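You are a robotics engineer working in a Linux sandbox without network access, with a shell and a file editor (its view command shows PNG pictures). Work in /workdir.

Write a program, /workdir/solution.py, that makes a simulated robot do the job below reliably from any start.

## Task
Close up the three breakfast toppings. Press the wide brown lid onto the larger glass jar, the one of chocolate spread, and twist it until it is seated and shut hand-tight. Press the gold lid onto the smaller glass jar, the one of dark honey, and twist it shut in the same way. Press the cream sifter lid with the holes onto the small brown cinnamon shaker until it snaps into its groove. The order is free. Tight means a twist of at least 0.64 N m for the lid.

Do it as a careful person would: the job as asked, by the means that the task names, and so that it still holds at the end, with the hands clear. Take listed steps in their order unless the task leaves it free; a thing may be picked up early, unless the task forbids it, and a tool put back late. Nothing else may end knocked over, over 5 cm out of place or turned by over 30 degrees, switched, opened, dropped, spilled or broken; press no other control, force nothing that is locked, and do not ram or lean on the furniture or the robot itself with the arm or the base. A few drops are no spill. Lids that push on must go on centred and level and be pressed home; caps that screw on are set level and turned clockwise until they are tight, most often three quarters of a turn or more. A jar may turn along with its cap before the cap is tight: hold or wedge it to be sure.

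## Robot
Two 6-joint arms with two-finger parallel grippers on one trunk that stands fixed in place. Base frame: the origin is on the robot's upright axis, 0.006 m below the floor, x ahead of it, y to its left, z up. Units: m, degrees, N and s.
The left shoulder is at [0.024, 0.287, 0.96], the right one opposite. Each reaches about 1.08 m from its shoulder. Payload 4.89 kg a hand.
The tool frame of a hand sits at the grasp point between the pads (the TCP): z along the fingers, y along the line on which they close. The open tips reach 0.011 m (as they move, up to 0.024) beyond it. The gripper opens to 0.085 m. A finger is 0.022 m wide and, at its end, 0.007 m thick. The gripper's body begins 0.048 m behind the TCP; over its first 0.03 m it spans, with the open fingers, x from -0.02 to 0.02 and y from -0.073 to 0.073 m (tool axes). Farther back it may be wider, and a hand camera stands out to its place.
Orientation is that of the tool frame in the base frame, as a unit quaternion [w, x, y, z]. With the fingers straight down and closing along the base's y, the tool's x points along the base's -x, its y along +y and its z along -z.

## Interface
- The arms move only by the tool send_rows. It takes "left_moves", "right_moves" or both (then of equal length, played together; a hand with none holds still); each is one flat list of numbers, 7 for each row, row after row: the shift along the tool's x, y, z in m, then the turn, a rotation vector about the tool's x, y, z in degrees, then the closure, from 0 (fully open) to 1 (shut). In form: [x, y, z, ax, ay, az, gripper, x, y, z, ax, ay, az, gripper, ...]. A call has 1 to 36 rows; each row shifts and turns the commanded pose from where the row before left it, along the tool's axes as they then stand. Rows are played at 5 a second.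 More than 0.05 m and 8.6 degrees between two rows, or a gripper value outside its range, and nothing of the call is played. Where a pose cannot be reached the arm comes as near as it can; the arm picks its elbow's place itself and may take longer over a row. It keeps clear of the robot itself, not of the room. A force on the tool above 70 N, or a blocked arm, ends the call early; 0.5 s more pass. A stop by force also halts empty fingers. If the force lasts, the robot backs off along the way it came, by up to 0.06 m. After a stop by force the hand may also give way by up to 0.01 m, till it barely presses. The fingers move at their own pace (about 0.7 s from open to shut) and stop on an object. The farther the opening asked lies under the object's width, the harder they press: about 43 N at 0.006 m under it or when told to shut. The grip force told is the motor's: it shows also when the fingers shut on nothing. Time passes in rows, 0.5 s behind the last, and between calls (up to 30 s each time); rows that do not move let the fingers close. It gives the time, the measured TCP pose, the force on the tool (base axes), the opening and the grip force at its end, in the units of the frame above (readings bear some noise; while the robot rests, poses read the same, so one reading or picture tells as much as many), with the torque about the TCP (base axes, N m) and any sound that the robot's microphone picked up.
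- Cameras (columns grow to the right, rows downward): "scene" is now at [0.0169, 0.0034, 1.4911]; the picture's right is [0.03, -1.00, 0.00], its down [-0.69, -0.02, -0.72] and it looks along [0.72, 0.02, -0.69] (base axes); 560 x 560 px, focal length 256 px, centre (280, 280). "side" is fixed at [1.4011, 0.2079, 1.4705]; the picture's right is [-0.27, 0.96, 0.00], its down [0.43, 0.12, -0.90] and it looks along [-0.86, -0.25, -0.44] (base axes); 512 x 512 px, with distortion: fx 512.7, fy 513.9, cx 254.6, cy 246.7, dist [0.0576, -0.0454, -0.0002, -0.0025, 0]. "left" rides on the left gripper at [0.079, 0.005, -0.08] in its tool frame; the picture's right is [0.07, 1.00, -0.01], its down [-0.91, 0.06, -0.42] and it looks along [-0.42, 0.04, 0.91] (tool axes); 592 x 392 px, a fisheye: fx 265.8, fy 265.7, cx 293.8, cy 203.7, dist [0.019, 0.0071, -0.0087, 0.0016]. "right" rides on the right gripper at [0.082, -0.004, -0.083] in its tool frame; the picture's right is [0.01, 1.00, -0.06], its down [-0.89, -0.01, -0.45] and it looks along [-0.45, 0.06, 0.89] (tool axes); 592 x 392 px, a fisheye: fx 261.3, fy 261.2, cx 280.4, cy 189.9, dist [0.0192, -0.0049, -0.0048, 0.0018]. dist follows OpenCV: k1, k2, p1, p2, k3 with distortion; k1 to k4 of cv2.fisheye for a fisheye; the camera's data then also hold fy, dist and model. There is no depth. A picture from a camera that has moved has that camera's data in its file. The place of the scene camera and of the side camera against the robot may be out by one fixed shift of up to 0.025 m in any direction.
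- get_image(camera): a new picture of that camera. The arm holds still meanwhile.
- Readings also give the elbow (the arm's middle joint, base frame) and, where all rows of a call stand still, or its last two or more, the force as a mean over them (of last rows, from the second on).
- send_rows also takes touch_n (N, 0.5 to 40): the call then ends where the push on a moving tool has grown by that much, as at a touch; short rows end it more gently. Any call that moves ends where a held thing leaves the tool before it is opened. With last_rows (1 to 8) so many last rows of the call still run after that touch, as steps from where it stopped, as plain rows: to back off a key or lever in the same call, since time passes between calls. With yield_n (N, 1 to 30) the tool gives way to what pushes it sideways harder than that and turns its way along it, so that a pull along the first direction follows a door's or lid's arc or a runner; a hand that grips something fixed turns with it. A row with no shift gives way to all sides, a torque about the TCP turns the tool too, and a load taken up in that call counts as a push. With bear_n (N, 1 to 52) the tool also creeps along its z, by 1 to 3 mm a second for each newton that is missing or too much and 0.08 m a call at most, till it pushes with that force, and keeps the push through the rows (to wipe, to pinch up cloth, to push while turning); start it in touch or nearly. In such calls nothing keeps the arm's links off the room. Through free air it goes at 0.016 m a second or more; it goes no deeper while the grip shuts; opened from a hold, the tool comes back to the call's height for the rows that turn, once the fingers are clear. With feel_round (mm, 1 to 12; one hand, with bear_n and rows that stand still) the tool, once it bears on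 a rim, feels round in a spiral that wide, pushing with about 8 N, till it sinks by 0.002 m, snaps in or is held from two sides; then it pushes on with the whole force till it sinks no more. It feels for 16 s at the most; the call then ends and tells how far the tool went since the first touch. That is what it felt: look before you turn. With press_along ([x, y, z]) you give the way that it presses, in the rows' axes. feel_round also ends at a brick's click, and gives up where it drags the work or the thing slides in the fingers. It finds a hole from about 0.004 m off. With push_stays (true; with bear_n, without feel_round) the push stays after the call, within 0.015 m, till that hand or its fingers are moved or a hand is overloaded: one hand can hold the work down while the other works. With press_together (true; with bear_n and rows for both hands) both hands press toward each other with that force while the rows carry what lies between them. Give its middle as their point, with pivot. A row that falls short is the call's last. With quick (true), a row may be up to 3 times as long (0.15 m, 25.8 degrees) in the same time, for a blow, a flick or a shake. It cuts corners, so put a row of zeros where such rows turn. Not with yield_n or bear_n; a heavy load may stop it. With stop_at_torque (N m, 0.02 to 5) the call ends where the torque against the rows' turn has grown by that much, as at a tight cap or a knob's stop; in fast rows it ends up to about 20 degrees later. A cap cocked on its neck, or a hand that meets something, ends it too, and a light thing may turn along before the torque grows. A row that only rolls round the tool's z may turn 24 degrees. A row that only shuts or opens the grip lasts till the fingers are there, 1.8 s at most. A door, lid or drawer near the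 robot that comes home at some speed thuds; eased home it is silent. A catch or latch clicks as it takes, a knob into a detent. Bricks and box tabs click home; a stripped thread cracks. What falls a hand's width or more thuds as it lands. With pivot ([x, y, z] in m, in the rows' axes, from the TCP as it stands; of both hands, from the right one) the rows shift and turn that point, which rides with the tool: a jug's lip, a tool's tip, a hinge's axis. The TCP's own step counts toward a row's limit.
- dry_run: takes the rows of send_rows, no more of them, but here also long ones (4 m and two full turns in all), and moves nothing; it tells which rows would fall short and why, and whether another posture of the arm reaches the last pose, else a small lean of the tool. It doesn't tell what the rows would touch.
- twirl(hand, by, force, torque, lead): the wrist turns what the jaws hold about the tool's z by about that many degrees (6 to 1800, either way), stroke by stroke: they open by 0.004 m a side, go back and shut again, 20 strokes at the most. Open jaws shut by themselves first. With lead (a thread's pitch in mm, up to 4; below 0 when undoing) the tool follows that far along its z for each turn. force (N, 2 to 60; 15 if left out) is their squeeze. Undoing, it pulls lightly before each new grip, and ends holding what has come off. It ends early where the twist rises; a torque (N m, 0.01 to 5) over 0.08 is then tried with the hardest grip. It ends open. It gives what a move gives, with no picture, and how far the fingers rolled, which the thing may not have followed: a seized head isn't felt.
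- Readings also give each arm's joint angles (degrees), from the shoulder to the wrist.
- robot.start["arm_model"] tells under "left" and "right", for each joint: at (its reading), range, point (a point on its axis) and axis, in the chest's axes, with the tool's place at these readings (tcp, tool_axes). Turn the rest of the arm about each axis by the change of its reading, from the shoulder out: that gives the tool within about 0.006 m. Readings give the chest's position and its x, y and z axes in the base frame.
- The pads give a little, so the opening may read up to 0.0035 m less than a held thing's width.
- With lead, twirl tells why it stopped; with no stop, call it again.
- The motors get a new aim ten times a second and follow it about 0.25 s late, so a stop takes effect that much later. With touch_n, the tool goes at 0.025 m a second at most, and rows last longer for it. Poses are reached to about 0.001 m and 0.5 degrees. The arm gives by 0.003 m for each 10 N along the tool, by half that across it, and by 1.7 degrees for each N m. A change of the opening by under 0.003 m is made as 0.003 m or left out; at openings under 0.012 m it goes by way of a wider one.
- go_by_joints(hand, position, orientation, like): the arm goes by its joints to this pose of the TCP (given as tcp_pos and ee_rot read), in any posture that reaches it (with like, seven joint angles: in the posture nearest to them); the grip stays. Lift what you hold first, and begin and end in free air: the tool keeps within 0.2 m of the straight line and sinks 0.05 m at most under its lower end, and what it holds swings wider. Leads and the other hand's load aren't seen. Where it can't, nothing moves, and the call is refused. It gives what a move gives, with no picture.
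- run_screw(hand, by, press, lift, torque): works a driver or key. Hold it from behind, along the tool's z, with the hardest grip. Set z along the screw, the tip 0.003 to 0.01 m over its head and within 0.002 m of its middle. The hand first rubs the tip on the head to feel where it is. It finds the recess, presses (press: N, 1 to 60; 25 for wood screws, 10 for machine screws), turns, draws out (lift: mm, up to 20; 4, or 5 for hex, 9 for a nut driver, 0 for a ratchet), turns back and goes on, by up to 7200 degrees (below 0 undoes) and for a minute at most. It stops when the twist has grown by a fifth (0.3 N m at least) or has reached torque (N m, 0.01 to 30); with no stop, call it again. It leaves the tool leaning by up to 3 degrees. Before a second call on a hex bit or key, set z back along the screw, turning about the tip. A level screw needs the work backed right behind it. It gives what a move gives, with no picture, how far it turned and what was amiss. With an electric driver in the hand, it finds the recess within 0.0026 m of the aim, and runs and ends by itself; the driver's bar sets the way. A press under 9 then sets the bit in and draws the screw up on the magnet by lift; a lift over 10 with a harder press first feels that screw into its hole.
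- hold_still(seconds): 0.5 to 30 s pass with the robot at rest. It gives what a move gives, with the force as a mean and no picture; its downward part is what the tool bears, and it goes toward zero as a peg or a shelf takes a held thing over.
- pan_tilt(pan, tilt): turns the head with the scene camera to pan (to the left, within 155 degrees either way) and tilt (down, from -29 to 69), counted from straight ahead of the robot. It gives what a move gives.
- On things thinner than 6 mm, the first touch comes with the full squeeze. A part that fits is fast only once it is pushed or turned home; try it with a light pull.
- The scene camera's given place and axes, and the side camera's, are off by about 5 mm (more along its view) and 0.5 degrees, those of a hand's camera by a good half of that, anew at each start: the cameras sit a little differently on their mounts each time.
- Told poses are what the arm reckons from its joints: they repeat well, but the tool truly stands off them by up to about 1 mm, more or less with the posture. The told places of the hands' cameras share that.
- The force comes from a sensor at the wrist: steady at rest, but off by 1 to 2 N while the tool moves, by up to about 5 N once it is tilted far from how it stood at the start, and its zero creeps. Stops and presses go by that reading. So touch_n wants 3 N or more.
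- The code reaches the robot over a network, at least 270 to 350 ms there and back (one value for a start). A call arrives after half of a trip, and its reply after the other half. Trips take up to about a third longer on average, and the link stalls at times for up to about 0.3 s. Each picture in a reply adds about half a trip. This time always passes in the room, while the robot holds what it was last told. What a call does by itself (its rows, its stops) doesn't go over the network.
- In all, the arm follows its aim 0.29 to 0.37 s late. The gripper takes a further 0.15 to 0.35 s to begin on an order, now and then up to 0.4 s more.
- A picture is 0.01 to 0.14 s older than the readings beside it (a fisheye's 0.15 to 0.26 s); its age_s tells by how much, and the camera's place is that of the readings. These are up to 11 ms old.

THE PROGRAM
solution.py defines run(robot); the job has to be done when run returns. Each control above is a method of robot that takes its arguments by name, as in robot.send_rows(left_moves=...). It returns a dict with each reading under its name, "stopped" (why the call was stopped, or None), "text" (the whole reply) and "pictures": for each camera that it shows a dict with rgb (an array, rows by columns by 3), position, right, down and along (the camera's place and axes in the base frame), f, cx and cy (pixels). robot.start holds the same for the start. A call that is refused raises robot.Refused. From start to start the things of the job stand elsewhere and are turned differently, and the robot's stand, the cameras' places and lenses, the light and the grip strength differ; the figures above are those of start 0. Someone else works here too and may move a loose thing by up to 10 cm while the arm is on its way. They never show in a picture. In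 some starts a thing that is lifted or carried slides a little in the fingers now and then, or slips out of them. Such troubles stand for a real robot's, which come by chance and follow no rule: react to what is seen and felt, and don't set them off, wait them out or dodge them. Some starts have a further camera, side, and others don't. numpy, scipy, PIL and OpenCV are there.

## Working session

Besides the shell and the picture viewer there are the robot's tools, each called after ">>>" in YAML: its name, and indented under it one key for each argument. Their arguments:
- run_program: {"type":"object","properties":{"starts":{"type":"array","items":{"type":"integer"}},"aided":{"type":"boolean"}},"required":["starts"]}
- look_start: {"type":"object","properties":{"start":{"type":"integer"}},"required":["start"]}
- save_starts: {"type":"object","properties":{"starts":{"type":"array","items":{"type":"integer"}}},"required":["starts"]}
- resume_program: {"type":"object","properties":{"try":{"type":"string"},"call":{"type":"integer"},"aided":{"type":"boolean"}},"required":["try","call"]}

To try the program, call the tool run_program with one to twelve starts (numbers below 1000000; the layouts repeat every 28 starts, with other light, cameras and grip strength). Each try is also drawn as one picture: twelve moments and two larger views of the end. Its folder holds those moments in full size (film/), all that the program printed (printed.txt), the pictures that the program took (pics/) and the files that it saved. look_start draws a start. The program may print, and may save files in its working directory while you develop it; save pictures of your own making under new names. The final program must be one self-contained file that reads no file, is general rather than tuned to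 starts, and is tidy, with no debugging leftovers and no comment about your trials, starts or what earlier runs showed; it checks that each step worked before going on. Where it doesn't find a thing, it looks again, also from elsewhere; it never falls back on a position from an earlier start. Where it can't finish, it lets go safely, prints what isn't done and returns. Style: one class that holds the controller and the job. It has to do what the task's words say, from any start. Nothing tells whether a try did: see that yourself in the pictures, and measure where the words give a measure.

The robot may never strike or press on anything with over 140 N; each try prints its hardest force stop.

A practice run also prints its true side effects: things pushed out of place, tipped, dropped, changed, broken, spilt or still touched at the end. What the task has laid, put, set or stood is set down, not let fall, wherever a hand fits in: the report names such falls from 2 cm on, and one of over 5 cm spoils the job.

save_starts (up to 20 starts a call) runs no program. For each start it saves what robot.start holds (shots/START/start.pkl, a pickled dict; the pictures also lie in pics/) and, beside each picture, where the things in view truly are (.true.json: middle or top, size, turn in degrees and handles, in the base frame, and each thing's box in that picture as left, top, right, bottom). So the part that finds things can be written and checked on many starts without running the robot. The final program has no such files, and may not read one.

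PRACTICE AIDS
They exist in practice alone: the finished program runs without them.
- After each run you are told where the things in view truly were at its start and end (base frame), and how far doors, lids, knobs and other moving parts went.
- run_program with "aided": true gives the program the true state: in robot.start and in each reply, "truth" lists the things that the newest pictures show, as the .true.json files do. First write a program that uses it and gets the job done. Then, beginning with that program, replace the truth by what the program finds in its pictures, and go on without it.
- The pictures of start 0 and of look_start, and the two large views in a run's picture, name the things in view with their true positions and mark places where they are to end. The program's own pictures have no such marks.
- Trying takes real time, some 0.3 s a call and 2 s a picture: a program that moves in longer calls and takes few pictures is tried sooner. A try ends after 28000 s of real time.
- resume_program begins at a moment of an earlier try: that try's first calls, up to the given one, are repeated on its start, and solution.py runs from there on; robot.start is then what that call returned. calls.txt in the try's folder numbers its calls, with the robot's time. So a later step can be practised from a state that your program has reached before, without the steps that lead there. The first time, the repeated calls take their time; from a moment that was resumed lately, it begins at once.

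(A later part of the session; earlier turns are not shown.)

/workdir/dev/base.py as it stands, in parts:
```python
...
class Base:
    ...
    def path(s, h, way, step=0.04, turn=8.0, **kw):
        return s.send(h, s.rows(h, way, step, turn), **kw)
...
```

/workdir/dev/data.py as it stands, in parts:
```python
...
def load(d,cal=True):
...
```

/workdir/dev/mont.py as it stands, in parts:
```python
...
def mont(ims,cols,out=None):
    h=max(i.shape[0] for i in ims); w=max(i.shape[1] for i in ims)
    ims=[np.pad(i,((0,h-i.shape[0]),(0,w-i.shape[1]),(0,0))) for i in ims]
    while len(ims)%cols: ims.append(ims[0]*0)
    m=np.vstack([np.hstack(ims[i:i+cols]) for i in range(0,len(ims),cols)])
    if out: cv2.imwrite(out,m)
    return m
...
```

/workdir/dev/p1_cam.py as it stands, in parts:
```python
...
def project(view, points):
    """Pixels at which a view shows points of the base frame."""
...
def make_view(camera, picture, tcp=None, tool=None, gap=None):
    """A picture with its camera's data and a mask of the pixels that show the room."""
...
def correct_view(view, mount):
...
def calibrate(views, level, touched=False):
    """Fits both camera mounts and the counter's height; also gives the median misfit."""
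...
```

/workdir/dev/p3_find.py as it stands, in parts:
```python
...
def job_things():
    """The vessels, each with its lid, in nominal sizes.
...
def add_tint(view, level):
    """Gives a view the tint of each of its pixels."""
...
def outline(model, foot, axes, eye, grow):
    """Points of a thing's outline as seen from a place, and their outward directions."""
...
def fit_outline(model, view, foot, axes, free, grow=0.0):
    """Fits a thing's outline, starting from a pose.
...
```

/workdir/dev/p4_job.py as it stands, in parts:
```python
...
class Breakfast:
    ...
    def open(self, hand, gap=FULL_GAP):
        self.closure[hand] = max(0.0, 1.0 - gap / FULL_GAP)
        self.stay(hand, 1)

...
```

```bash
cd /workdir/dev && sed -n 330,700p p4_job.py; cat p9_log.py build.py
```

```text
                self.find("right", thing, views=views)
        known = [(thing.place, thing.radius) for thing in self.standing()]
        self.free, heights = clutter_map(views + self.close_views, self.level, known)
        self.clutter = distance_field(heights)
        self.level = self.touch_counter("right", self.free & (self.room_field()[..., 0] > 0))
        self.adopt_calibration(views, touched=True)

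    def adopt_calibration(self, views, touched):
        mounts, level, misfit = calibrate(views, self.level, touched)
        if misfit > 0.001:
            raise RuntimeError("the hand cameras do not agree on the counter")
        self.mounts, self.level = mounts, level
        self.eyes = {view.camera: view.tool.T @ (view.position - view.tcp) for view in views}

    # ------------------------------------------------------------ handling lids

    def pick_lid(self, hand, lid, heading):
        """Takes a lid off the counter and measures how it sits in the fingers."""
        frame = top_frame(heading)
        self.travel(hand, self.at(lid.place, TRAVEL_HEIGHT), frame)
        self.confirm(hand, lid, 0.012)
        self.move(hand, self.at(lid.place, lid.height + 0.035), frame=frame, pace=0.03)
        self.confirm(hand, lid, 0.005)
        if self.feel(hand, self.at(lid.place, lid.grip), frame):
            raise RuntimeError(f"the fingers met something beside the {lid.name}")
        self.shut(hand, lid)
        view = self.look(hand)
        fit = fit_outline(lid.looks, view, self.at(view.tcp, 0.0), view.tool * [-1, 1, -1], [0.01, 0.002, 1e-6, 1e-6, 0.001])
        self.loads[hand] = SimpleNamespace(thing=lid, home=view.tcp, frame=frame, grow=fit.grow,
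                                           foot=view.tool.T @ (fit.foot - view.tcp), axes=view.tool.T @ fit.axes)
        print("  picked", lid.name, np.round(self.loads[hand].foot * 1000, 1), round(fit.grow * 1000, 2), round(fit.support, 2))  # dbg
        if fit.support < 0.35 or abs(self.loads[hand].foot[0]) > 0.005:
            raise RuntimeError(f"the {lid.name} sits badly in the fingers")

    def check_load(self, hand):
        """Measures whether the lid has slid in the fingers, and takes a small slide into account."""
        load, view = self.loads[hand], self.close_views[-1]
        foot, axes = view.tcp + view.tool @ load.foot, view.tool @ load.axes
        kept = fit_outline(load.thing.looks, view, foot, axes, [1e-6, 1e-6, 1e-6, 1e-6, 0.0001], load.grow)
        slid = fit_outline(load.thing.looks, view, foot, axes, [0.005, 0.0003, 0.004, 6.0, 0.0001], load.grow)
        print("  load", round(kept.support, 2), round(slid.support, 2), np.round(view.tool.T @ (slid.foot - foot) * 1000, 1), round(slid.tilt, 1))  # dbg
        if slid.support > kept.support + 0.12:
            load.foot, load.axes = view.tool.T @ (slid.foot - view.tcp), view.tool.T @ slid.axes
            if np.linalg.norm(slid.foot - foot) > 0.004 or abs(slid.tilt) > 4.0:
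                raise RuntimeError(f"the {load.thing.name} slid in the fingers")
        elif kept.support < 0.3:
            raise RuntimeError(f"the {load.thing.name} is not in the fingers as it was")

    def depth(self, hand, vessel):
        """How far the held lid reaches under its vessel's rim."""
        return vessel.height - self.height(hand) - (self.frame(hand) @ self.loads[hand].foot)[2]

    def set_lid_on(self, hand, vessel, headings, wished):
        """Fetches a vessel's lid and lowers it, level and centred, over the rim."""
        lid = vessel.lid
        self.find(hand, lid, top_frame(wished))
        self.pick_lid(hand, lid, self.roomy_heading(lid, lid.grip, headings, wished))
        heading = self.roomy_heading(vessel, vessel.height - lid.overlap + lid.grip, headings, wished)
        self.find(hand, vessel, top_frame(heading), 0.155 if hand == "right" else 0.135)
        self.check_load(hand)
        load = self.loads[hand]
        frame = (top_frame(heading) * [-1, 1, -1]) @ load.axes.T
        on_rim = self.at(vessel.place, vessel.height) - frame @ load.foot
        self.move(hand, self.at(on_rim, self.height(hand)), on_rim + 0.006 * UP, frame=frame, pace=0.025)
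        self.move(hand, on_rim + 0.004 * UP, frame=frame)
        self.look(hand)  # dbg
        if not self.feel(hand, on_rim - (lid.overlap + 0.006) * UP, frame, pace=0.0015, force=4.0):
            raise RuntimeError(f"the {vessel.name} is not under the lid")
        print("  touch depth", round(self.depth(hand, vessel) * 1000, 1))  # dbg
        self.stay(hand, 5, bear_n=12.0)
        print("  pressed", round(self.depth(hand, vessel) * 1000, 1), self.reading[hand + "_wrist_force"], self.reading[hand + "_moment"])  # dbg
        if self.depth(hand, vessel) < 0.45 * lid.overlap:
            self.stay(hand, 4, bear_n=15.0, feel_round=3.0)
            print("  felt depth", round(self.depth(hand, vessel) * 1000, 1))  # dbg

    def ease_off(self, hand):
        """Takes the push off the tool."""
        self.stay(hand, 5, bear_n=1.0)

    def leave_lid(self, hand, vessel):
        """Lets go of a lid that sits on its vessel, which from now on looks like that lid."""
        lid = self.loads.pop(hand).thing
        lid.place, vessel.lid_on = None, True
        vessel.looks = looks(lid.looks.circles + [0.0, vessel.height - lid.overlap], lid.looks.tints)
        self.open(hand)
        self.rise(hand, TRAVEL_HEIGHT)
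        self.look(hand)  # dbg

    def put_down(self, hand):
        """Sets what a hand carries down where it came from, and lets go."""
        load = self.loads.pop(hand, None)
        if load and self.gap(hand) > 0.02:
            if np.linalg.norm((self.position(hand) - load.home)[:2]) > 0.01:
                self.travel(hand, self.at(load.home, TRAVEL_HEIGHT), load.frame)
                self.move(hand, load.home + 0.025 * UP, pace=0.03)
            self.feel(hand, load.home - 0.002 * UP, pace=0.002, force=4.0)
        self.open(hand)

    # ------------------------------------------------------------ the shaker

    def close_shaker(self, shaker):
        """Presses the sifter lid onto the shaker till it snaps."""
        self.rest("right")
        self.find("left", shaker, top_frame(-20.0))
        self.sounds.clear()
        self.set_lid_on("left", shaker, range(-155, 121, 15), -20.0)
        for force in (25.0, 40.0, 52.0):
            if not any("snap" in sound for sound in self.sounds):
                self.stay("left", 6, bear_n=force)
                print("  force", force, round(self.depth("left", shaker) * 1000, 1))  # dbg
        self.ease_off("left")
        print("  end depth", round(self.depth("left", shaker) * 1000, 1))  # dbg
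        if not any("snap" in sound for sound in self.sounds):
            raise RuntimeError("the sifter lid did not snap in")
        shaker.shut = True
        self.leave_lid("left", shaker)

    # ------------------------------------------------------------ the jars

    def holding_costs(self, jar, spots, field):
        """For each spot, the cost and the left hand's heading of the best way to work on a jar there."""
        headings = np.arange(-85.0, -10.0, 10.0)
        costs = []
        for heading in headings:
            side, top = side_frame(heading), top_frame(heading + 180.0)
            grips = spots + jar.grip * UP
            rooms = [hand_room(field, grips - back * side[:, 2], side) for back in (0.0, 0.035, 0.07)]
            rooms += [hand_room(field, spots + (jar.height + 0.004) * UP, top_frame(heading + 180.0 + turn))
                      for turn in (-HALF_STROKE, 0.0, HALF_STROKE)]
            room = np.min(rooms, axis=0)
            lifted = spots + self.level * UP
            possible = ((room > 0.012) & self.reaches("left", lifted + jar.grip * UP, side, 0.808)
                        & self.reaches("right", lifted + TRAVEL_HEIGHT * UP, top)
                        & self.reaches("right", lifted + OVER_HOLDING_HAND * UP - 0.082 * top[:, 0], top, 0.81))
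            cost = 4.0 * (0.025 - room).clip(0) + 0.0003 * abs(heading + 45.0)
            costs.append(np.where(possible, cost, np.inf))
        return np.min(costs, axis=0), headings[np.argmin(costs, axis=0)]

    def carrying_costs(self, jar, spots, field, frame):
        """The cost of carrying a jar low over the counter from the middle spot to each other one."""
        grips = spots + (jar.height - 0.022) * UP
        floor = np.minimum(field[..., :20].min(-1), ndimage.distance_transform_edt(self.free, MAP_CELL) + 0.01)
        room = np.minimum(look_up(floor, spots) - jar.radius, hand_room(field, grips, frame))
        middle = (len(spots) // 2,) * 2
        passable = (room > min(0.012, 0.8 * room[middle])) & self.reaches("right", grips + self.level * UP, frame, 0.81)
        costs = way_costs(np.where(passable, 0.01 + (0.03 - room).clip(0), np.inf), middle)
        return costs, 10.0 * max(0.0, 0.02 - hand_room(field, grips[middle], frame))

    def spots_round(self, jar):
        offsets = np.arange(-36, 37) * 0.01
        return level_grid(*(jar.place[:, None] + offsets), 0.0)

    def plan_carry(self, jar, spots, field, goal_costs):
        """The cheapest carry of a jar to a spot, with the spot's own cost: (cost, frame, cells)."""
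        plans = [(np.inf, None, None)]
        for frame in self.jar_frames(jar.place):
            costs, gripping = self.carrying_costs(jar, spots, field, frame)
            totals = costs + goal_costs + gripping + 0.004 * len(plans)
            goal = np.unravel_index(totals.argmin(), totals.shape)
            if np.isfinite(totals[goal]):
                plans.append((totals[goal], frame, cheapest_way(costs, goal)))
        return min(plans, key=lambda plan: plan[0])

    def carry_jar(self, jar, frame, way):
        """Carries a jar, gripped from above, just clear of the counter."""
        held, grip = jar, jar.height - 0.022
        if jar.lid_on:
            held = jar.lid
            grip = jar.height - held.overlap - tip_reach(held.width) * frame[2, 2] + 0.011 * frame[2, 0]
        self.travel("right", self.at(jar.place, TRAVEL_HEIGHT), frame)
        self.confirm("right", jar, 0.008)
        self.move("right", self.at(jar.place, jar.height + 0.032), frame=frame)
        if self.feel("right", self.at(jar.place, grip), frame, force=4.0):
            raise RuntimeError(f"the fingers met the top of the {jar.name}")
        self.shut("right", held)
        self.look("right")  # dbg
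        self.move("right", self.at(jar.place, grip + 0.006), pace=0.003)
        try:
            self.move("right", *[self.at(place, grip + 0.006) for place in way[1:]], frame=frame, pace=0.015)
            self.look("right")  # dbg
            self.feel("right", self.at(way[-1], grip - 0.001), frame, pace=0.0015, force=3.0)
        finally:
            jar.place = self.position("right")[:2]
            self.open("right")
            self.rise("right", TRAVEL_HEIGHT, pace=0.015)

    def bring_to_work(self, jar):
        """Sees to it that both hands can work on a jar; gives the left hand's heading."""
        spots = self.spots_round(jar)
        costs, headings = self.holding_costs(jar, spots, self.room_field(jar, jar.lid))
        middle = (len(spots) // 2,) * 2
        if np.isfinite(costs[middle]):
            return headings[middle]
        _, frame, cells = self.plan_carry(jar, spots, self.room_field(jar), 2.0 * ndimage.maximum_filter(costs, 3))
        if frame is None:
            raise RuntimeError(f"there is no room to hold the {jar.name}")
        way = [spots[cell][:2].astype(float) for cell in cells]
        print("  carry", np.round(way[0], 3), np.round(way[-1], 3), len(way))  # dbg
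        if jar.home is None:
            jar.home = jar.place
        self.carry_jar(jar, frame, way)
        return headings[cells[-1]]

    def put_back(self, jar):
        """Carries a jar back to where it stood."""
        if jar.home is None or np.linalg.norm(jar.home - jar.place) < 0.02:
            return
        spots = self.spots_round(jar)
        misses = np.linalg.norm(spots[..., :2] - jar.home, axis=-1)
        _, frame, cells = self.plan_carry(jar, spots, self.room_field(jar), np.where(misses < 0.045, 10 * misses, np.inf))
        if frame is None:
            raise RuntimeError(f"the way back is barred for the {jar.name}")
        self.carry_jar(jar, frame, [spots[cell][:2].astype(float) for cell in cells])

    def start_thread(self, jar):
        """Gives the lid on a jar's neck its first half turn, as far as the fingers have room."""
        load, field = self.loads["right"], self.room_field(jar, jar.lid)
        position, count = self.position("right") - self.level * UP, 0
        while count < 24 and hand_room(field, position, top_frame(self.heading("right") - 8.0 * (count + 1))) > 0.01:
            count += 1
        self.play("right", [np.r_[0.0, 0.0, 0.0, -8.0 * load.axes[:, 2]]] * count,
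                  bear_n=15.0, stop_at_torque=0.2, pivot=load.foot.tolist())
        print("  started", count * 8, round(self.depth("right", jar) * 1000, 1), self.reading["right_wrist_force"], self.reading["right_moment"])  # dbg
        self.ease_off("right")
        print("  eased", round(self.depth("right", jar) * 1000, 1))  # dbg
        if self.depth("right", jar) < jar.lid.overlap - 0.006:
            raise RuntimeError(f"the {jar.lid.name} did not go onto the neck")

    def hold_jar(self, jar, heading):
        """Grips a jar from the side with the left hand while the right camera watches it."""
        side, top = side_frame(heading), top_frame(heading + 180.0)

        def grip(back):
            return self.at(jar.place, jar.grip) - back * side[:, 2]

        self.rest("right")
        self.travel("left", self.at(grip(0.07), 0.19), side)
        self.move("left", self.at(grip(0.07), 0.14), frame=side)
        if self.feel("left", grip(0.07), side):
            raise RuntimeError(f"the left hand met something beside the {jar.name}")
        self.move("right", self.camera_over("right", jar.place, OVER_HOLDING_HAND, top), frame=top)
        self.confirm("right", jar, 0.01)
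        self.way_out = grip(0.07)
        self.move("left", grip(0.055), frame=side)
        if self.feel("left", grip(0.003), side):
            raise RuntimeError(f"the left hand met the {jar.name} too early")
        self.shut("left", jar)
        self.confirm("right", jar, 0.01)

    def release_jar(self):
        self.open("left")
        if self.way_out is not None:
            self.move("left", self.way_out, pace=0.015)
            self.way_out = None

    def tighten(self, jar, middle):
        """Turns the held jar's lid clockwise, stroke by stroke, till it is tight."""
        lid = jar.lid
        centre = self.at(jar.place, jar.height - lid.overlap + lid.grip + 0.001)
        first, last = min(middle + HALF_STROKE, self.last_heading(centre, top_frame(0.0))), middle - HALF_STROKE
        self.move("right", self.at(jar.place, 0.2) * 0.7 + 0.3 * self.position("right"), centre + 0.035 * UP, frame=top_frame(middle), pace=0.025)
        if self.feel("right", centre, top_frame(middle)):
            raise RuntimeError(f"the fingers met the top of the {lid.name}")
        snug, turn = False, 0.0
        for stroke in range(20):
            self.move("right", centre, frame=top_frame(first))
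            zero = self.twist()
            self.shut("right", lid)
            if not snug:
                count = int((first - last) / 6.0) + 1
                snug = bool(self.play("right", [[0, 0, 0, 0, 0, (first - last) / count]] * count,
                                      bear_n=8.0, stop_at_torque=0.2))
            while snug and self.heading("right") > last and self.twist() - zero < TIGHT_AIM:
                self.play("right", [[0, 0, 0, 0, 0, 2.0]] * 2)
                print("   (%.0f %.2f)" % (turn + first - self.heading("right"), self.twist() - zero), end="")  # dbg
            turn += first - self.heading("right")
            print("  stroke", stroke, round(turn), round(self.twist() - zero, 2))  # dbg
            jar.shut = self.twist() - zero >= TIGHT_AIM
            self.play("right", [[0, 0, -0.001, 0, 0, -1.2 * (self.twist() - zero)]] * 2)
            self.open("right", lid.width + 0.012)
            self.look("right")  # dbg
            if jar.shut:
                return
        raise RuntimeError(f"the {lid.name} does not get tight")

    def close_jar(self, jar):
        self.turn_left_sideways()
        self.find("right", jar)
        heading = self.bring_to_work(jar)
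        print("  heading", heading)  # dbg
        if not jar.lid_on:
            self.set_lid_on("right", jar, range(-30, 151, 15), 150.0)
            self.start_thread(jar)
            self.leave_lid("right", jar)
        self.hold_jar(jar, heading)
        self.tighten(jar, heading + 180.0)
        self.open("right")
        self.rise("right", 0.15)
        self.release_jar()
        self.rest("right")
        self.rest("left")
        self.put_back(jar)

    def run(self):
        self.survey()
        print("level", round(self.level, 4))  # dbg
        self.close_shaker(self.shaker)
        for jar in self.jars:
            self.close_jar(jar)
        self.rest("right")


def run(robot):
    Breakfast(robot).run()


import pickle, traceback
_run = run
class Logged:
    def __init__(s, robot):
        s._r = robot; s.start = robot.start; s.Refused = robot.Refused; s.log = []; s.note('start', {}, robot.start)
    def note(s, name, kw, r):
        import sys
        f = sys._getframe(2); st = []; job = None
        while f:
            o = f.f_locals.get('self')
            if type(o).__name__ == 'Breakfast':
                job = o
                if f.f_code.co_name not in ('call', 'play', 'run'): st.append(f.f_code.co_name)
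            f = f.f_back
        e = dict(name=name, kw=kw, where=st[::-1], read={k: v for k, v in r.items() if k not in ('pictures', 'text')},
                 pics={c: {k: v for k, v in p.items() if k != 'rgb'} for c, p in r.get('pictures', {}).items()})
        if job and name == 'get_image': e.update(level=job.level, mounts=dict(job.mounts), places={t.name: t.place for t in job.things})
        s.log.append(e)
    def __getattr__(s, name):
        def call(**kw):
            r = getattr(s._r, name)(**kw); s.note(name, kw, r); return r
        return call
def run(robot):
    L = Logged(robot)
    try: _run(L)
    except Exception: print(traceback.format_exc()[-700:])
    finally: pickle.dump(L.log, open('log.pkl', 'wb'))
import sys,re
mode=sys.argv[1] if len(sys.argv)>1 else 'dev'
out=[]
for p in ('p1_cam','p2_map','p3_find','p4_job'):
    for l in open(f'/workdir/dev/{p}.py'):
        if l.rstrip().endswith('# dev') or (mode=='final' and l.rstrip().endswith('# dbg')): continue
        out.append(l)
if mode!='final': out.append(open('/workdir/dev/p9_log.py').read())
if len(sys.argv)>2: out.append(open(sys.argv[2]).read())
open('/workdir/solution.py','w').write(''.join(out))
compile(''.join(out),'s','exec'); print(len(''.join(out).split('\n')),'lines')
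```

```bash
cd /workdir && ls runs/008_start30 runs/008_start30/pics && cat dev/data.py dev/mont.py && python - <<'E'
import pickle,numpy as np
L=pickle.load(open('runs/008_start30/log.pkl','rb'))
for i,e in enumerate(L):
    if i<38: continue
    r=e['read']
    s=f"{i} {e['name']} {'/'.join(e['where'][-3:])}"
    if 'left_tcp_pos' in r: s+=f" t={r['time']} {r['left_tcp_pos']} F={r['left_wrist_force']} M={r['left_moment']} gap={r['left_finger_gap']}"
    print(s)
    for t in r.get('truth') or []:
        if 'sift' in t['name'] or 'shaker' in t['name']: print('     ',{k:v for k,v in t.items() if k not in('box','boxes')})
E
```

```text
runs/008_start30:
calls.txt
film
film.png
log.pkl
pics
printed.txt
solution.py

runs/008_start30/pics:
000_left.json
000_left.png
000_right.json
000_right.png
000_scene.json
000_scene.png
000_side.json
000_side.png
004_left.json
004_left.png
007_left.json
007_left.png
009_left.json
009_left.png
012_left.json
012_left.png
014_left.json
014_left.png
018_right.json
018_right.png
021_right.json
021_right.png
023_right.json
023_right.png
026_right.json
026_right.png
028_right.json
028_right.png
031_right.json
031_right.png
034_right.json
034_right.png
036_right.json
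036_right.png
046_left.json
046_left.png
049_left.json
049_left.png
051_left.json
051_left.png
054_left.json
054_left.png
058_left.json
058_left.png
062_left.json
062_left.png
065_left.json
065_left.png
import pickle,glob,os,time,sys
from p1_cam import *
from mont import mont
np.set_printoptions(precision=4,suppress=True,linewidth=200)
NAMES={'choc spread jar':'choc','honey jar':'honey','cinnamon shaker':'shaker','sifter lid':'sifter'}
def tname(t):
    if t['name']=='lid': return 'brown' if max(t['size'])>0.067 else 'gold'
    return NAMES.get(t['name'],t['name'])
def load(d,cal=True):
    S=pickle.load(open(d+'/shots.pkl','rb')); V=[]; T={}
    for s in S:
        for t in s['truth'] or []: T[tname(t)]=t
        h=s['cam']
        if h=='side': continue
        if h in HANDS:
            w,x,y,z=s['read'][h+'_ee_rot']
            v=make_view(h,s['pic'],np.array(s['read'][h+'_tcp_pos']),Rotation.from_quat([x,y,z,w]).as_matrix(),s['read'][h+'_finger_gap'])
        else: v=make_view(h,s['pic'])
        v.tag=s['tag']; v.truth={tname(t):t for t in s['truth'] or []}; V.append(v)
    if not cal: return V,T
    if not os.path.exists(d+'/cal.pkl'):
        z=rough_counter_height([v for v in V if v.tag=='start'])
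        calibrate([v for v in V if v.tag=='survey'],z)
        zt=np.mean([T[n]['foot_top_z'][1]-h for n,h in (('choc',.11),('honey',.096),('shaker',.0463),('sifter',.015),('brown',.02),('gold',.014))]+[T['sifter']['centre'][2]-.0075]*3)
        pickle.dump(calibrate([v for v in V if v.tag=='survey'],zt,True),open(d+'/cal.pkl','wb'))
    m,z,e=pickle.load(open(d+'/cal.pkl','rb'))
    for v in V:
        if v.camera in HANDS: correct_view(v,m[v.camera])
    return V,T,z
def bgr(a): return np.clip(a[...,::-1],0,255).astype('u1').copy()
import sys,cv2,numpy as np
def mont(ims,cols,out=None):
    h=max(i.shape[0] for i in ims); w=max(i.shape[1] for i in ims)
    ims=[np.pad(i,((0,h-i.shape[0]),(0,w-i.shape[1]),(0,0))) for i in ims]
    while len(ims)%cols: ims.append(ims[0]*0)
    m=np.vstack([np.hstack(ims[i:i+cols]) for i in range(0,len(ims),cols)])
    if out: cv2.imwrite(out,m)
    return m
if __name__=='__main__':
    out,cols,sc=sys.argv[1],int(sys.argv[2]),float(sys.argv[3])
    mont([cv2.resize(cv2.imread(f),None,fx=sc,fy=sc,interpolation=cv2.INTER_CUBIC if sc>1 else cv2.INTER_AREA) for f in sys.argv[4:]],cols,out)
38 send_rows pick_lid/travel/move t=84.4 [0.5758, 0.3207, 1.0698] F=[-0.2, -0.2, 0.1] M=[0.03, -0.03, -0.01] gap=0.0851
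      {'name': 'cinnamon shaker', 'centre': [0.475, 0.25, 0.933], 'size': [0.063, 0.062, 0.046], 'yaw': 22.0, 'tilt': 0, 'foot_top_z': [0.91, 0.956]}
      {'name': 'sifter lid', 'centre': [0.575, 0.321, 0.917], 'size': [0.068, 0.066, 0.015], 'yaw': 1.0, 'tilt': 0, 'foot_top_z': [0.91, 0.925]}
39 get_image pick_lid/confirm/look
      {'name': 'cinnamon shaker', 'centre': [0.475, 0.25, 0.933], 'size': [0.063, 0.062, 0.046], 'yaw': 22.0, 'tilt': 0, 'foot_top_z': [0.91, 0.956]}
      {'name': 'sifter lid', 'centre': [0.575, 0.321, 0.917], 'size': [0.068, 0.066, 0.015], 'yaw': 1.0, 'tilt': 0, 'foot_top_z': [0.91, 0.925]}
40 send_rows set_lid_on/pick_lid/move t=87.0 [0.5745, 0.3204, 0.9595] F=[0.0, -0.1, 0.4] M=[0.02, 0.02, -0.01] gap=0.0851
      {'name': 'cinnamon shaker', 'centre': [0.475, 0.25, 0.933], 'size': [0.063, 0.062, 0.046], 'yaw': 22.0, 'tilt': 0, 'foot_top_z': [0.91, 0.956]}
      {'name': 'sifter lid', 'centre': [0.575, 0.321, 0.917], 'size': [0.068, 0.066, 0.015], 'yaw': 1.0, 'tilt': 0, 'foot_top_z': [0.91, 0.925]}
41 get_image pick_lid/confirm/look
      {'name': 'cinnamon shaker', 'centre': [0.475, 0.25, 0.933], 'size': [0.063, 0.062, 0.046], 'yaw': 22.0, 'tilt': 0, 'foot_top_z': [0.91, 0.956]}
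      {'name': 'sifter lid', 'centre': [0.575, 0.321, 0.917], 'size': [0.068, 0.066, 0.015], 'yaw': 1.0, 'tilt': 0, 'foot_top_z': [0.91, 0.925]}
42 send_rows set_lid_on/pick_lid/feel t=89.7 [0.5745, 0.3214, 0.9365] F=[0.1, -0.1, 0.3] M=[0.03, 0.01, -0.01] gap=0.0851
      {'name': 'cinnamon shaker', 'centre': [0.475, 0.25, 0.933], 'size': [0.063, 0.062, 0.046], 'yaw': 22.0, 'tilt': 0, 'foot_top_z': [0.91, 0.956]}
      {'name': 'sifter lid', 'centre': [0.575, 0.321, 0.917], 'size': [0.068, 0.066, 0.015], 'yaw': 1.0, 'tilt': 0, 'foot_top_z': [0.91, 0.925]}
43 send_rows pick_lid/shut/stay t=92.5 [0.5746, 0.3214, 0.9366] F=[0.5, 0.1, 2.9] M=[-0.01, 0.06, 0.0] gap=0.0595
      {'name': 'cinnamon shaker', 'centre': [0.475, 0.25, 0.933], 'size': [0.063, 0.062, 0.046], 'yaw': 22.0, 'tilt': 0, 'foot_top_z': [0.91, 0.956]}
      {'name': 'sifter lid', 'centre': [0.575, 0.322, 0.917], 'size': [0.068, 0.066, 0.015], 'yaw': 1.0, 'tilt': 0, 'foot_top_z': [0.91, 0.925]}
44 get_image set_lid_on/pick_lid/look
      {'name': 'cinnamon shaker', 'centre': [0.475, 0.25, 0.933], 'size': [0.063, 0.062, 0.046], 'yaw': 22.0, 'tilt': 0, 'foot_top_z': [0.91, 0.956]}
      {'name': 'sifter lid', 'centre': [0.575, 0.322, 0.917], 'size': [0.068, 0.066, 0.015], 'yaw': 1.0, 'tilt': 0, 'foot_top_z': [0.91, 0.925]}
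45 send_rows travel/rise/move t=95.2 [0.5745, 0.3215, 1.044] F=[0.0, -0.1, -0.2] M=[0.03, 0.01, -0.02] gap=0.0595
      {'name': 'cinnamon shaker', 'centre': [0.475, 0.25, 0.933], 'size': [0.063, 0.062, 0.046], 'yaw': 22.0, 'tilt': 0, 'foot_top_z': [0.91, 0.956]}
      {'name': 'sifter lid', 'centre': [0.575, 0.322, 1.025], 'size': [0.068, 0.066, 0.015], 'yaw': 1.0, 'tilt': 0, 'foot_top_z': [1.017, 1.032]}
46 send_rows close_look/travel/move t=97.7 [0.5493, 0.222, 1.0439] F=[0.0, 0.1, 0.0] M=[-0.02, 0.01, -0.01] gap=0.0595
      {'name': 'cinnamon shaker', 'centre': [0.475, 0.25, 0.933], 'size': [0.063, 0.062, 0.046], 'yaw': 22.0, 'tilt': 0, 'foot_top_z': [0.91, 0.956]}
      {'name': 'sifter lid', 'centre': [0.55, 0.222, 1.025], 'size': [0.068, 0.066, 0.015], 'yaw': -44.0, 'tilt': 1, 'foot_top_z': [1.017, 1.033]}
47 get_image find/close_look/look
      {'name': 'cinnamon shaker', 'centre': [0.475, 0.25, 0.933], 'size': [0.063, 0.062, 0.046], 'yaw': 22.0, 'tilt': 0, 'foot_top_z': [0.91, 0.956]}
      {'name': 'sifter lid', 'centre': [0.55, 0.222, 1.025], 'size': [0.068, 0.066, 0.015], 'yaw': -44.0, 'tilt': 1, 'foot_top_z': [1.017, 1.033]}
48 send_rows close_shaker/set_lid_on/move t=100.9 [0.4764, 0.2501, 0.9898] F=[-0.1, 0.0, 0.1] M=[0.0, -0.02, 0.0] gap=0.0592
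      {'name': 'cinnamon shaker', 'centre': [0.475, 0.25, 0.933], 'size': [0.063, 0.062, 0.046], 'yaw': 22.0, 'tilt': 0, 'foot_top_z': [0.91, 0.956]}
      {'name': 'sifter lid', 'centre': [0.477, 0.25, 0.97], 'size': [0.068, 0.066, 0.015], 'yaw': -44.0, 'tilt': 0, 'foot_top_z': [0.962, 0.978]}
49 send_rows close_shaker/set_lid_on/move t=102.4 [0.4764, 0.249, 0.9868] F=[-0.3, 0.0, 0.3] M=[0.0, -0.05, 0.01] gap=0.0592
      {'name': 'cinnamon shaker', 'centre': [0.475, 0.25, 0.933], 'size': [0.063, 0.062, 0.046], 'yaw': 22.0, 'tilt': 0, 'foot_top_z': [0.91, 0.956]}
      {'name': 'sifter lid', 'centre': [0.477, 0.249, 0.967], 'size': [0.068, 0.066, 0.015], 'yaw': -44.0, 'tilt': 0, 'foot_top_z': [0.959, 0.975]}
50 get_image close_shaker/set_lid_on/look
      {'name': 'cinnamon shaker', 'centre': [0.475, 0.25, 0.933], 'size': [0.063, 0.062, 0.046], 'yaw': 22.0, 'tilt': 0, 'foot_top_z': [0.91, 0.956]}
      {'name': 'sifter lid', 'centre': [0.477, 0.249, 0.967], 'size': [0.068, 0.066, 0.015], 'yaw': -44.0, 'tilt': 0, 'foot_top_z': [0.959, 0.975]}
51 send_rows close_shaker/set_lid_on/feel t=105.0 [0.4764, 0.249, 0.9834] F=[-0.4, -0.6, 0.5] M=[0.09, -0.05, 0.0] gap=0.0592
      {'name': 'cinnamon shaker', 'centre': [0.475, 0.25, 0.933], 'size': [0.063, 0.062, 0.046], 'yaw': 22.0, 'tilt': 0, 'foot_top_z': [0.91, 0.956]}
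      {'name': 'sifter lid', 'centre': [0.477, 0.249, 0.964], 'size': [0.068, 0.066, 0.015], 'yaw': -44.0, 'tilt': 0, 'foot_top_z': [0.956, 0.972]}
52 send_rows close_shaker/set_lid_on/stay t=107.0 [0.4769, 0.2489, 0.9832] F=[-0.4, 0.1, 11.5] M=[0.01, 0.21, -0.01] gap=0.0592
      {'name': 'cinnamon shaker', 'centre': [0.476, 0.25, 0.933], 'size': [0.063, 0.062, 0.046], 'yaw': 22.0, 'tilt': 0, 'foot_top_z': [0.91, 0.956]}
      {'name': 'sifter lid', 'centre': [0.477, 0.249, 0.964], 'size': [0.068, 0.066, 0.015], 'yaw': -44.0, 'tilt': 0, 'foot_top_z': [0.956, 0.971]}
53 send_rows close_shaker/set_lid_on/stay t=124.2 [0.4739, 0.2491, 0.9833] F=[0.8, -2.0, 7.4] M=[0.2, 0.0, -0.01] gap=0.0592
      {'name': 'cinnamon shaker', 'centre': [0.472, 0.251, 0.933], 'size': [0.063, 0.062, 0.046], 'yaw': 23.0, 'tilt': 0, 'foot_top_z': [0.91, 0.956]}
      {'name': 'sifter lid', 'centre': [0.474, 0.249, 0.964], 'size': [0.068, 0.066, 0.015], 'yaw': -46.0, 'tilt': 0, 'foot_top_z': [0.956, 0.971]}
54 send_rows close_shaker/stay t=126.4 [0.4748, 0.2493, 0.983] F=[-3.0, -0.2, 25.3] M=[0.41, 0.04, 0.01] gap=0.0592
      {'name': 'cinnamon shaker', 'centre': [0.472, 0.252, 0.933], 'size': [0.063, 0.062, 0.046], 'yaw': 24.0, 'tilt': 0, 'foot_top_z': [0.91, 0.956]}
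      {'name': 'sifter lid', 'centre': [0.475, 0.249, 0.964], 'size': [0.068, 0.066, 0.015], 'yaw': -45.0, 'tilt': 0, 'foot_top_z': [0.956, 0.971]}
55 send_rows close_shaker/stay t=128.7 [0.4759, 0.249, 0.9824] F=[0.1, -1.7, 38.9] M=[0.3, 0.41, -0.01] gap=0.0592
      {'name': 'cinnamon shaker', 'centre': [0.472, 0.252, 0.933], 'size': [0.063, 0.062, 0.046], 'yaw': 24.0, 'tilt': 0, 'foot_top_z': [0.91, 0.956]}
      {'name': 'sifter lid', 'centre': [0.476, 0.249, 0.963], 'size': [0.068, 0.066, 0.015], 'yaw': -45.0, 'tilt': 3, 'foot_top_z': [0.953, 0.973]}
56 send_rows close_shaker/stay t=130.9 [0.4761, 0.2492, 0.9811] F=[-2.7, -0.4, 50.4] M=[0.55, 0.54, -0.02] gap=0.0595
      {'name': 'cinnamon shaker', 'centre': [0.472, 0.252, 0.933], 'size': [0.063, 0.062, 0.046], 'yaw': 24.0, 'tilt': 0, 'foot_top_z': [0.91, 0.956]}
      {'name': 'sifter lid', 'centre': [0.476, 0.249, 0.962], 'size': [0.068, 0.066, 0.015], 'yaw': -45.0, 'tilt': 8, 'foot_top_z': [0.949, 0.974]}
57 send_rows close_shaker/ease_off/stay t=132.9 [0.4733, 0.2496, 0.9808] F=[0.3, 0.0, 2.7] M=[-0.01, -0.03, -0.01] gap=0.0595
      {'name': 'cinnamon shaker', 'centre': [0.471, 0.251, 0.933], 'size': [0.063, 0.062, 0.046], 'yaw': 24.0, 'tilt': 0, 'foot_top_z': [0.91, 0.956]}
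      {'name': 'sifter lid', 'centre': [0.474, 0.249, 0.962], 'size': [0.068, 0.066, 0.015], 'yaw': -45.0, 'tilt': 8, 'foot_top_z': [0.949, 0.974]}
```

```bash
cd /workdir/dev && cat > logs.py <<'E'
import pickle,glob,os,sys,json
from p4_job import *
from mont import mont
from PIL import Image
np.set_printoptions(precision=4,suppress=True,linewidth=200)
NAMES={'choc spread jar':'choc','honey jar':'honey','cinnamon shaker':'shaker','sifter lid':'sifter'}
def tname(t):
    if t['name']=='lid': return 'brown' if max(t['size'])>0.067 else 'gold'
    return NAMES.get(t['name'],t['name'])
def truth(e): return {tname(t):t for t in e['read'].get('truth') or []}
def bgr(a): return np.clip(a[...,::-1],0,255).astype('u1').copy()
def load(d):
    L=pickle.load(open(d+'/log.pkl','rb'))
    files=[f for f in sorted(glob.glob(d+'/pics/*.png')) if not os.path.basename(f).startswith('000')]
    G=[e for e in L if e['name']=='get_image']
    files=files[len(files)-len(G):] if len(files)>=len(G) else files
    for e,f in zip(G,files): e['file']=f
    last=None
    for i,e in enumerate(L):
        e['i']=i
        if 'left_tcp_pos' in e['read']: last=e['read']
        e['last']=last
    return L
def view(e):
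    h=e['kw']['camera']; r=e['last']; p=dict(e['pics'][h]); p['rgb']=np.array(Image.open(e['file']).convert('RGB'))
    v=make_view(h,p,np.array(r[h+'_tcp_pos']),Rotation.from_quat(np.roll(r[h+'_ee_rot'],-1)).as_matrix(),r[h+'_finger_gap'])
    correct_view(v,e['mounts'][h]); add_tint(v,e['level']); return v
E
python - <<'E'
from logs import *
L=load('../runs/008_start30')
print(len(L)); print(open('../runs/008_start30/calls.txt').read()[-1500:])
for e in L:
    if e['name']=='get_image' and e['i']>30: print(e['i'],e.get('file'),e['where'][-3:],{k[:6]:v for k,v in e['places'].items() if 'si' in k or 'cin' in k}, e['mounts']['left'])
E
```

```text
58
1 5.2 s send_rows
2 8.3 s send_rows
3 8.7 s get_image
4 11.9 s send_rows
5 12.2 s get_image
6 15.5 s send_rows
7 15.8 s get_image
8 18.2 s send_rows
9 18.6 s get_image
10 22.2 s send_rows
11 22.6 s get_image
12 26.0 s send_rows
13 28.2 s send_rows
14 28.6 s get_image
15 31.4 s send_rows
16 31.8 s get_image
17 35.0 s send_rows
18 35.3 s get_image
19 38.6 s send_rows
20 38.9 s get_image
21 42.3 s send_rows
22 42.7 s get_image
23 45.5 s send_rows
24 45.9 s get_image
25 53.4 s send_rows
26 53.8 s get_image
27 56.2 s send_rows
28 56.6 s get_image
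29 61.8 s send_rows
30 64.0 s send_rows
31 68.2 s send_rows
32 70.4 s send_rows
33 75.7 s send_rows
34 78.8 s send_rows
35 79.1 s get_image
36 81.2 s send_rows
37 81.6 s get_image
38 84.4 s send_rows
39 84.8 s get_image
40 87.0 s send_rows
41 87.4 s get_image
42 89.7 s send_rows
43 92.5 s send_rows
44 92.9 s get_image
45 95.2 s send_rows
46 97.7 s send_rows
47 98.0 s get_image
48 100.9 s send_rows
49 102.4 s send_rows
50 102.7 s get_image
51 105.0 s send_rows
52 107.0 s send_rows
53 124.2 s send_rows
54 126.4 s send_rows
55 128.7 s send_rows
56 130.9 s send_rows
57 132.9 s send_rows

35 ../runs/008_start30/pics/046_left.png ['find', 'close_look', 'look'] {'sifter': array([0.575, 0.32 ]), 'cinnam': array([0.48, 0.25])} [ 0.002  -0.0005 -0.0034  0.0972  0.1653 -0.0842]
37 ../runs/008_start30/pics/049_left.png ['find', 'close_look', 'look'] {'sifter': array([0.575, 0.32 ]), 'cinnam': array([0.4757, 0.2496])} [ 0.002  -0.0005 -0.0034  0.0972  0.1653 -0.0842]
39 ../runs/008_start30/pics/051_left.png ['pick_lid', 'confirm', 'look'] {'sifter': array([0.576 , 0.3206]), 'cinnam': array([0.4757, 0.2496])} [ 0.002  -0.0005 -0.0034  0.0972  0.1653 -0.0842]
41 ../runs/008_start30/pics/054_left.png ['pick_lid', 'confirm', 'look'] {'sifter': array([0.5753, 0.3208]), 'cinnam': array([0.4757, 0.2496])} [ 0.002  -0.0005 -0.0034  0.0972  0.1653 -0.0842]
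44 ../runs/008_start30/pics/058_left.png ['set_lid_on', 'pick_lid', 'look'] {'sifter': array([0.5745, 0.3209]), 'cinnam': array([0.4757, 0.2496])} [ 0.002  -0.0005 -0.0034  0.0972  0.1653 -0.0842]
47 ../runs/008_start30/pics/062_left.png ['find', 'close_look', 'look'] {'sifter': array([0.5745, 0.3209]), 'cinnam': array([0.4757, 0.2496])} [ 0.002  -0.0005 -0.0034  0.0972  0.1653 -0.0842]
50 ../runs/008_start30/pics/065_left.png ['close_shaker', 'set_lid_on', 'look'] {'sifter': array([0.5745, 0.3209]), 'cinnam': array([0.4762, 0.2496])} [ 0.002  -0.0005 -0.0034  0.0972  0.1653 -0.0842]
```

```bash
cd /workdir/dev && cat > show.py <<'E'
from logs import *
def crop_fit(v,model,fit,size=70,sc=5,extra=None):
    pts,_=outline(model,fit.foot,fit.axes,v.position,fit.grow)
    px=project(v,pts); c=px.mean(0); size=int(max(size,np.ptp(px,axis=0).max()*0.65))
    sc=350/size
    M=np.array([[sc,0,-(c[0]-size)*sc],[0,sc,-(c[1]-size)*sc]])
    im=cv2.warpAffine(bgr(v.rgb),M,(700,700),flags=cv2.INTER_CUBIC)
    def dots(P,col):
        for p in project(v,P): cv2.circle(im,tuple(np.rint(M@np.r_[p,1]).astype(int)),1,col,-1)
    dots(pts,(0,255,0)); dots(fit.edges[fit.weights>0.3],(0,0,255))
    if extra is not None: dots(extra,(255,128,0))
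    return im
E
python - <<'E'
from show import *
L=load('../runs/008_start30')
sh,ch,ho=job_things()
ims=[]
for i,t,n in((35,sh,'shaker'),(47,sh,'shaker'),(41,sh.lid,'sifter'),(44,sh.lid,'sifter')):
    e=L[i]; v=view(e); c=truth(e)[n]['centre']; foot=np.r_[c[:2],e['level']]
    f=fit_outline(t.looks,v,foot,np.eye(3),[.02,.02,1e-6,1e-6,.001]); print(i,(f.foot-foot)*1000,f.grow*1000,f.support)
    ims.append(crop_fit(v,t.looks,f))
mont(ims,2,'/tmp/a.png')
E
```

```text
35 [ 0.7008 -0.4102  0.    ] 0.43043596696012093 0.9750000238418579
47 [ 1.1884 -0.3859  0.    ] 0.5353287192428334 1.0
41 [-0.4649 -0.1031  0.    ] -0.584193390105038 0.9412816762924194
44 [-0.6288 -0.4222  0.    ] -0.4786999562678016 0.6873341202735901
```

View /tmp/a.png

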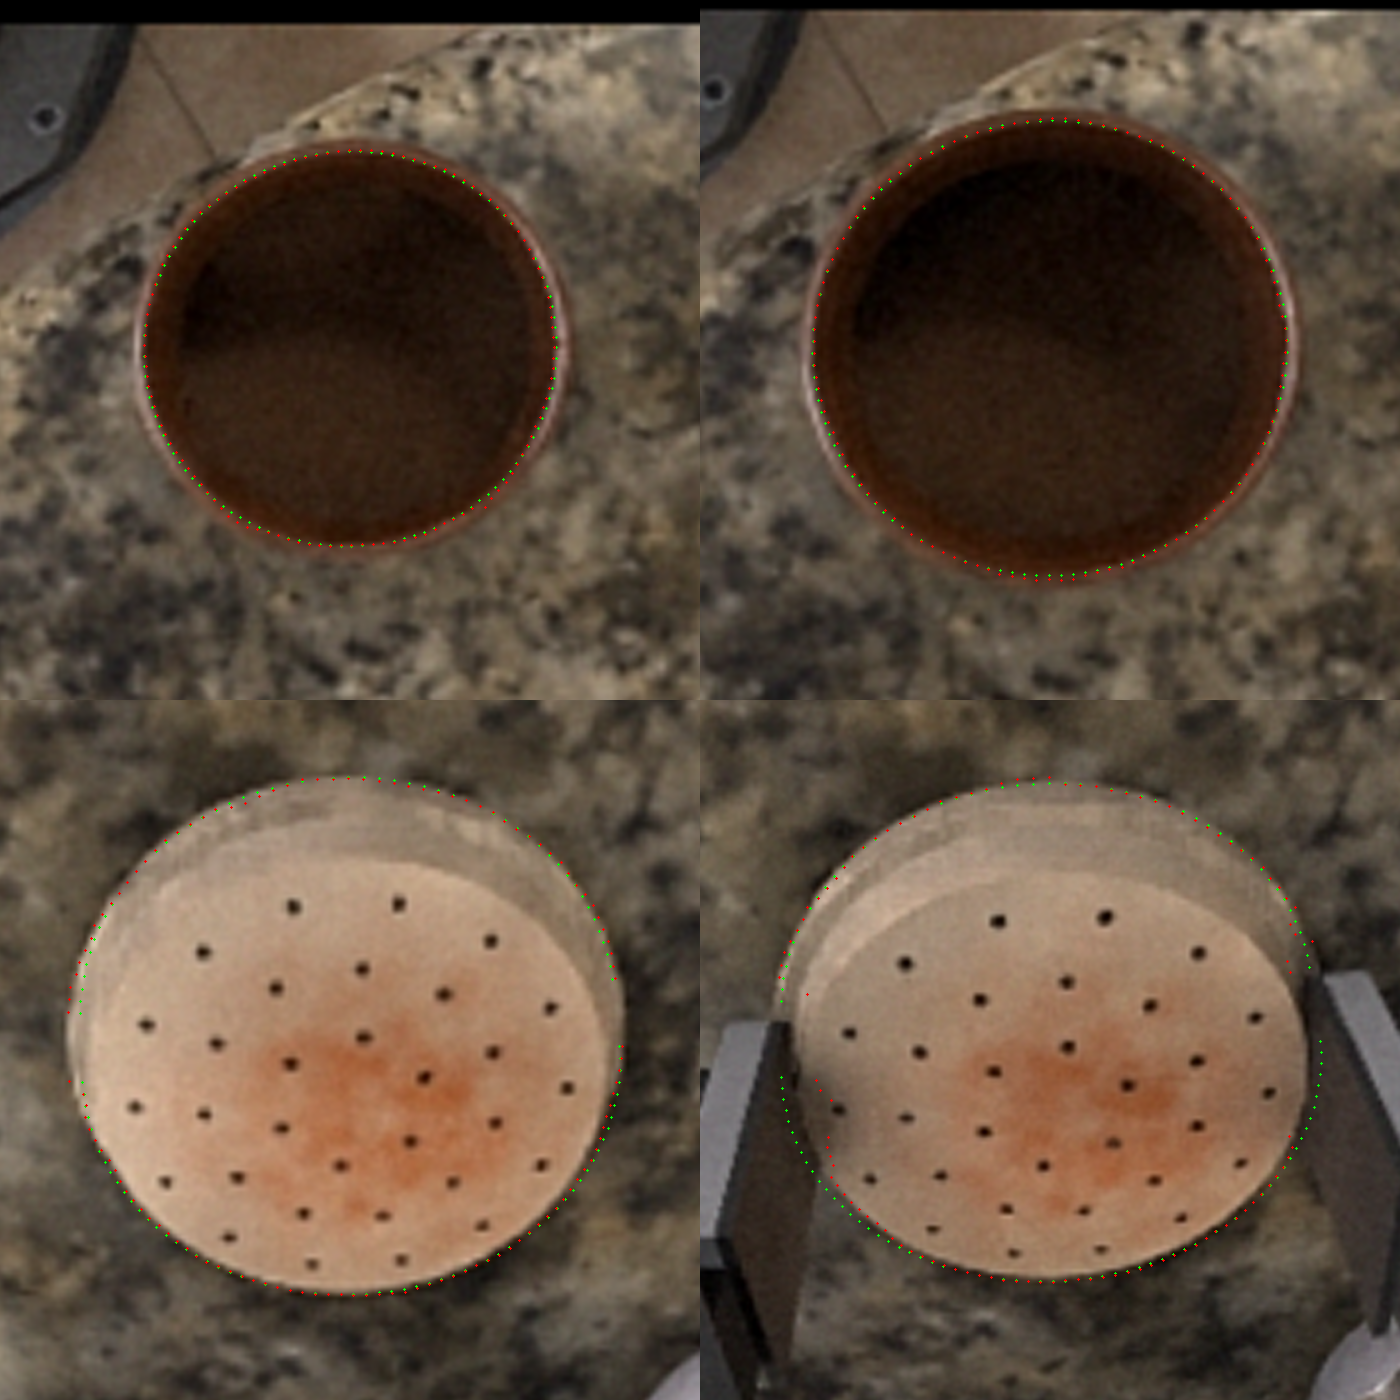

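```bash
cd /workdir/dev && python - <<'E'
from show import *
import time
L=load('../runs/008_start30')
sh,ch,ho=job_things()
G=[e for e in L if e['name']=='get_image']
lev=G[-1]['level']
def ev(m):
    for i,t,n in((35,sh,'shaker'),(47,sh,'shaker'),(39,sh,'shaker'),(37,sh.lid,'sifter'),(35,sh.lid,'sifter'),(39,sh.lid,'sifter'),(41,sh.lid,'sifter'),(44,sh.lid,'sifter')):
        e=L[i]; v=view(e); correct_view(v,m['left']); c=truth(e)[n]['centre']; foot=np.r_[c[:2],lev]
        f=fit_outline(t.looks,v,foot,np.eye(3),[.02,.02,1e-6,1e-6,.001]); print(i,n,((f.foot-foot)*1000)[:2].round(2),round(f.grow*1000,2),round(f.support,2), project(v,foot).round())
print(G[-1]['mounts']); ev(G[-1]['mounts'])
for e in G: e['mounts']=G[-1]['mounts']; e['level']=lev
V=[view(e) for e in G]
t=time.time(); m,z,err=calibrate(V,lev,True); print(m,z,err,time.time()-t); ev(m)
m,z,err=calibrate(V,lev,False); print(m,z,err); ev(m)
VL=[v for v in V if v.camera=='left']
m,z,err=calibrate(VL,lev,True); print(m,z,err); ev(m)
E
```

```text
{'left': array([ 0.002 , -0.0005, -0.0034,  0.0972,  0.1653, -0.0842]), 'right': array([ 0.0025, -0.0021, -0.0003,  0.0107,  0.0081,  0.1192])}
35 shaker [ 0.7  -0.41] 0.43 0.98 [294.  64.]
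47 shaker [ 1.19 -0.39] 0.54 1.0 [297.  66.]
39 shaker [ 0.81 -0.51] 0.31 0.59 [268.  21.]
37 sifter [ 1.03 -0.43] 0.62 0.95 [297.  67.]
35 sifter [-0.3  -1.12] 0.62 0.79 [410. 136.]
39 sifter [ 0.3  -0.16] -0.07 0.85 [304. 154.]
41 sifter [-0.46 -0.1 ] -0.58 0.94 [309. 218.]
44 sifter [-0.63 -0.42] -0.48 0.69 [311. 242.]
{'left': array([ 0.0019, -0.0007, -0.0034,  0.0902,  0.1719, -0.0819]), 'right': array([ 0.0026, -0.0022, -0.0005,  0.0132, -0.003 ,  0.1328])} 0.9096005171190891 0.00014347566653045984 10.099844217300415
35 shaker [ 0.55 -0.43] 0.43 0.98 [294.  64.]
47 shaker [ 1.03 -0.41] 0.53 1.0 [297.  66.]
39 shaker [ 0.71 -0.63] 0.3 0.59 [268.  22.]
37 sifter [ 0.88 -0.45] 0.62 0.95 [297.  67.]
35 sifter [-0.45 -1.13] 0.62 0.79 [410. 136.]
39 sifter [ 0.2  -0.27] -0.07 0.85 [305. 155.]
41 sifter [-0.57 -0.24] -0.58 0.94 [309. 218.]
44 sifter [-0.73 -0.57] -0.48 0.69 [311. 242.]
{'left': array([ 0.0019, -0.0007, -0.0034,  0.0898,  0.171 , -0.0819]), 'right': array([ 0.0026, -0.0022, -0.0005,  0.0129, -0.0025,  0.1333])} 0.9095883378675275 0.00014191910435917832
35 shaker [ 0.54 -0.43] 0.43 0.98 [294.  64.]
47 shaker [ 1.03 -0.41] 0.53 1.0 [297.  66.]
39 shaker [ 0.71 -0.63] 0.3 0.59 [268.  22.]
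37 sifter [ 0.88 -0.45] 0.62 0.94 [297.  67.]
35 sifter [-0.46 -1.13] 0.62 0.79 [410. 136.]
39 sifter [ 0.2  -0.27] -0.08 0.85 [305. 155.]
41 sifter [-0.58 -0.24] -0.59 0.94 [309. 218.]
44 sifter [-0.74 -0.57] -0.48 0.69 [311. 242.]
{'left': array([ 0.0016, -0.0007, -0.0038,  0.0969,  0.2267, -0.1147]), 'right': array([ 0., -0.,  0.,  0.,  0.,  0.])} 0.909600603131996 0.00011328617311551215
35 shaker [ 0.32 -0.48] 0.46 0.98 [295.  65.]
47 shaker [ 0.8  -0.47] 0.58 1.0 [298.  66.]
39 shaker [ 0.59 -0.9 ] 0.34 0.59 [268.  22.]
37 sifter [ 0.67 -0.47] 0.66 0.94 [297.  67.]
35 sifter [-0.59 -0.97] 0.68 0.79 [410. 137.]
39 sifter [ 0.12 -0.34] -0.04 0.86 [305. 155.]
41 sifter [-0.55 -0.33] -0.52 0.94 [309. 218.]
44 sifter [-0.67 -0.67] -0.39 0.69 [311. 242.]
```

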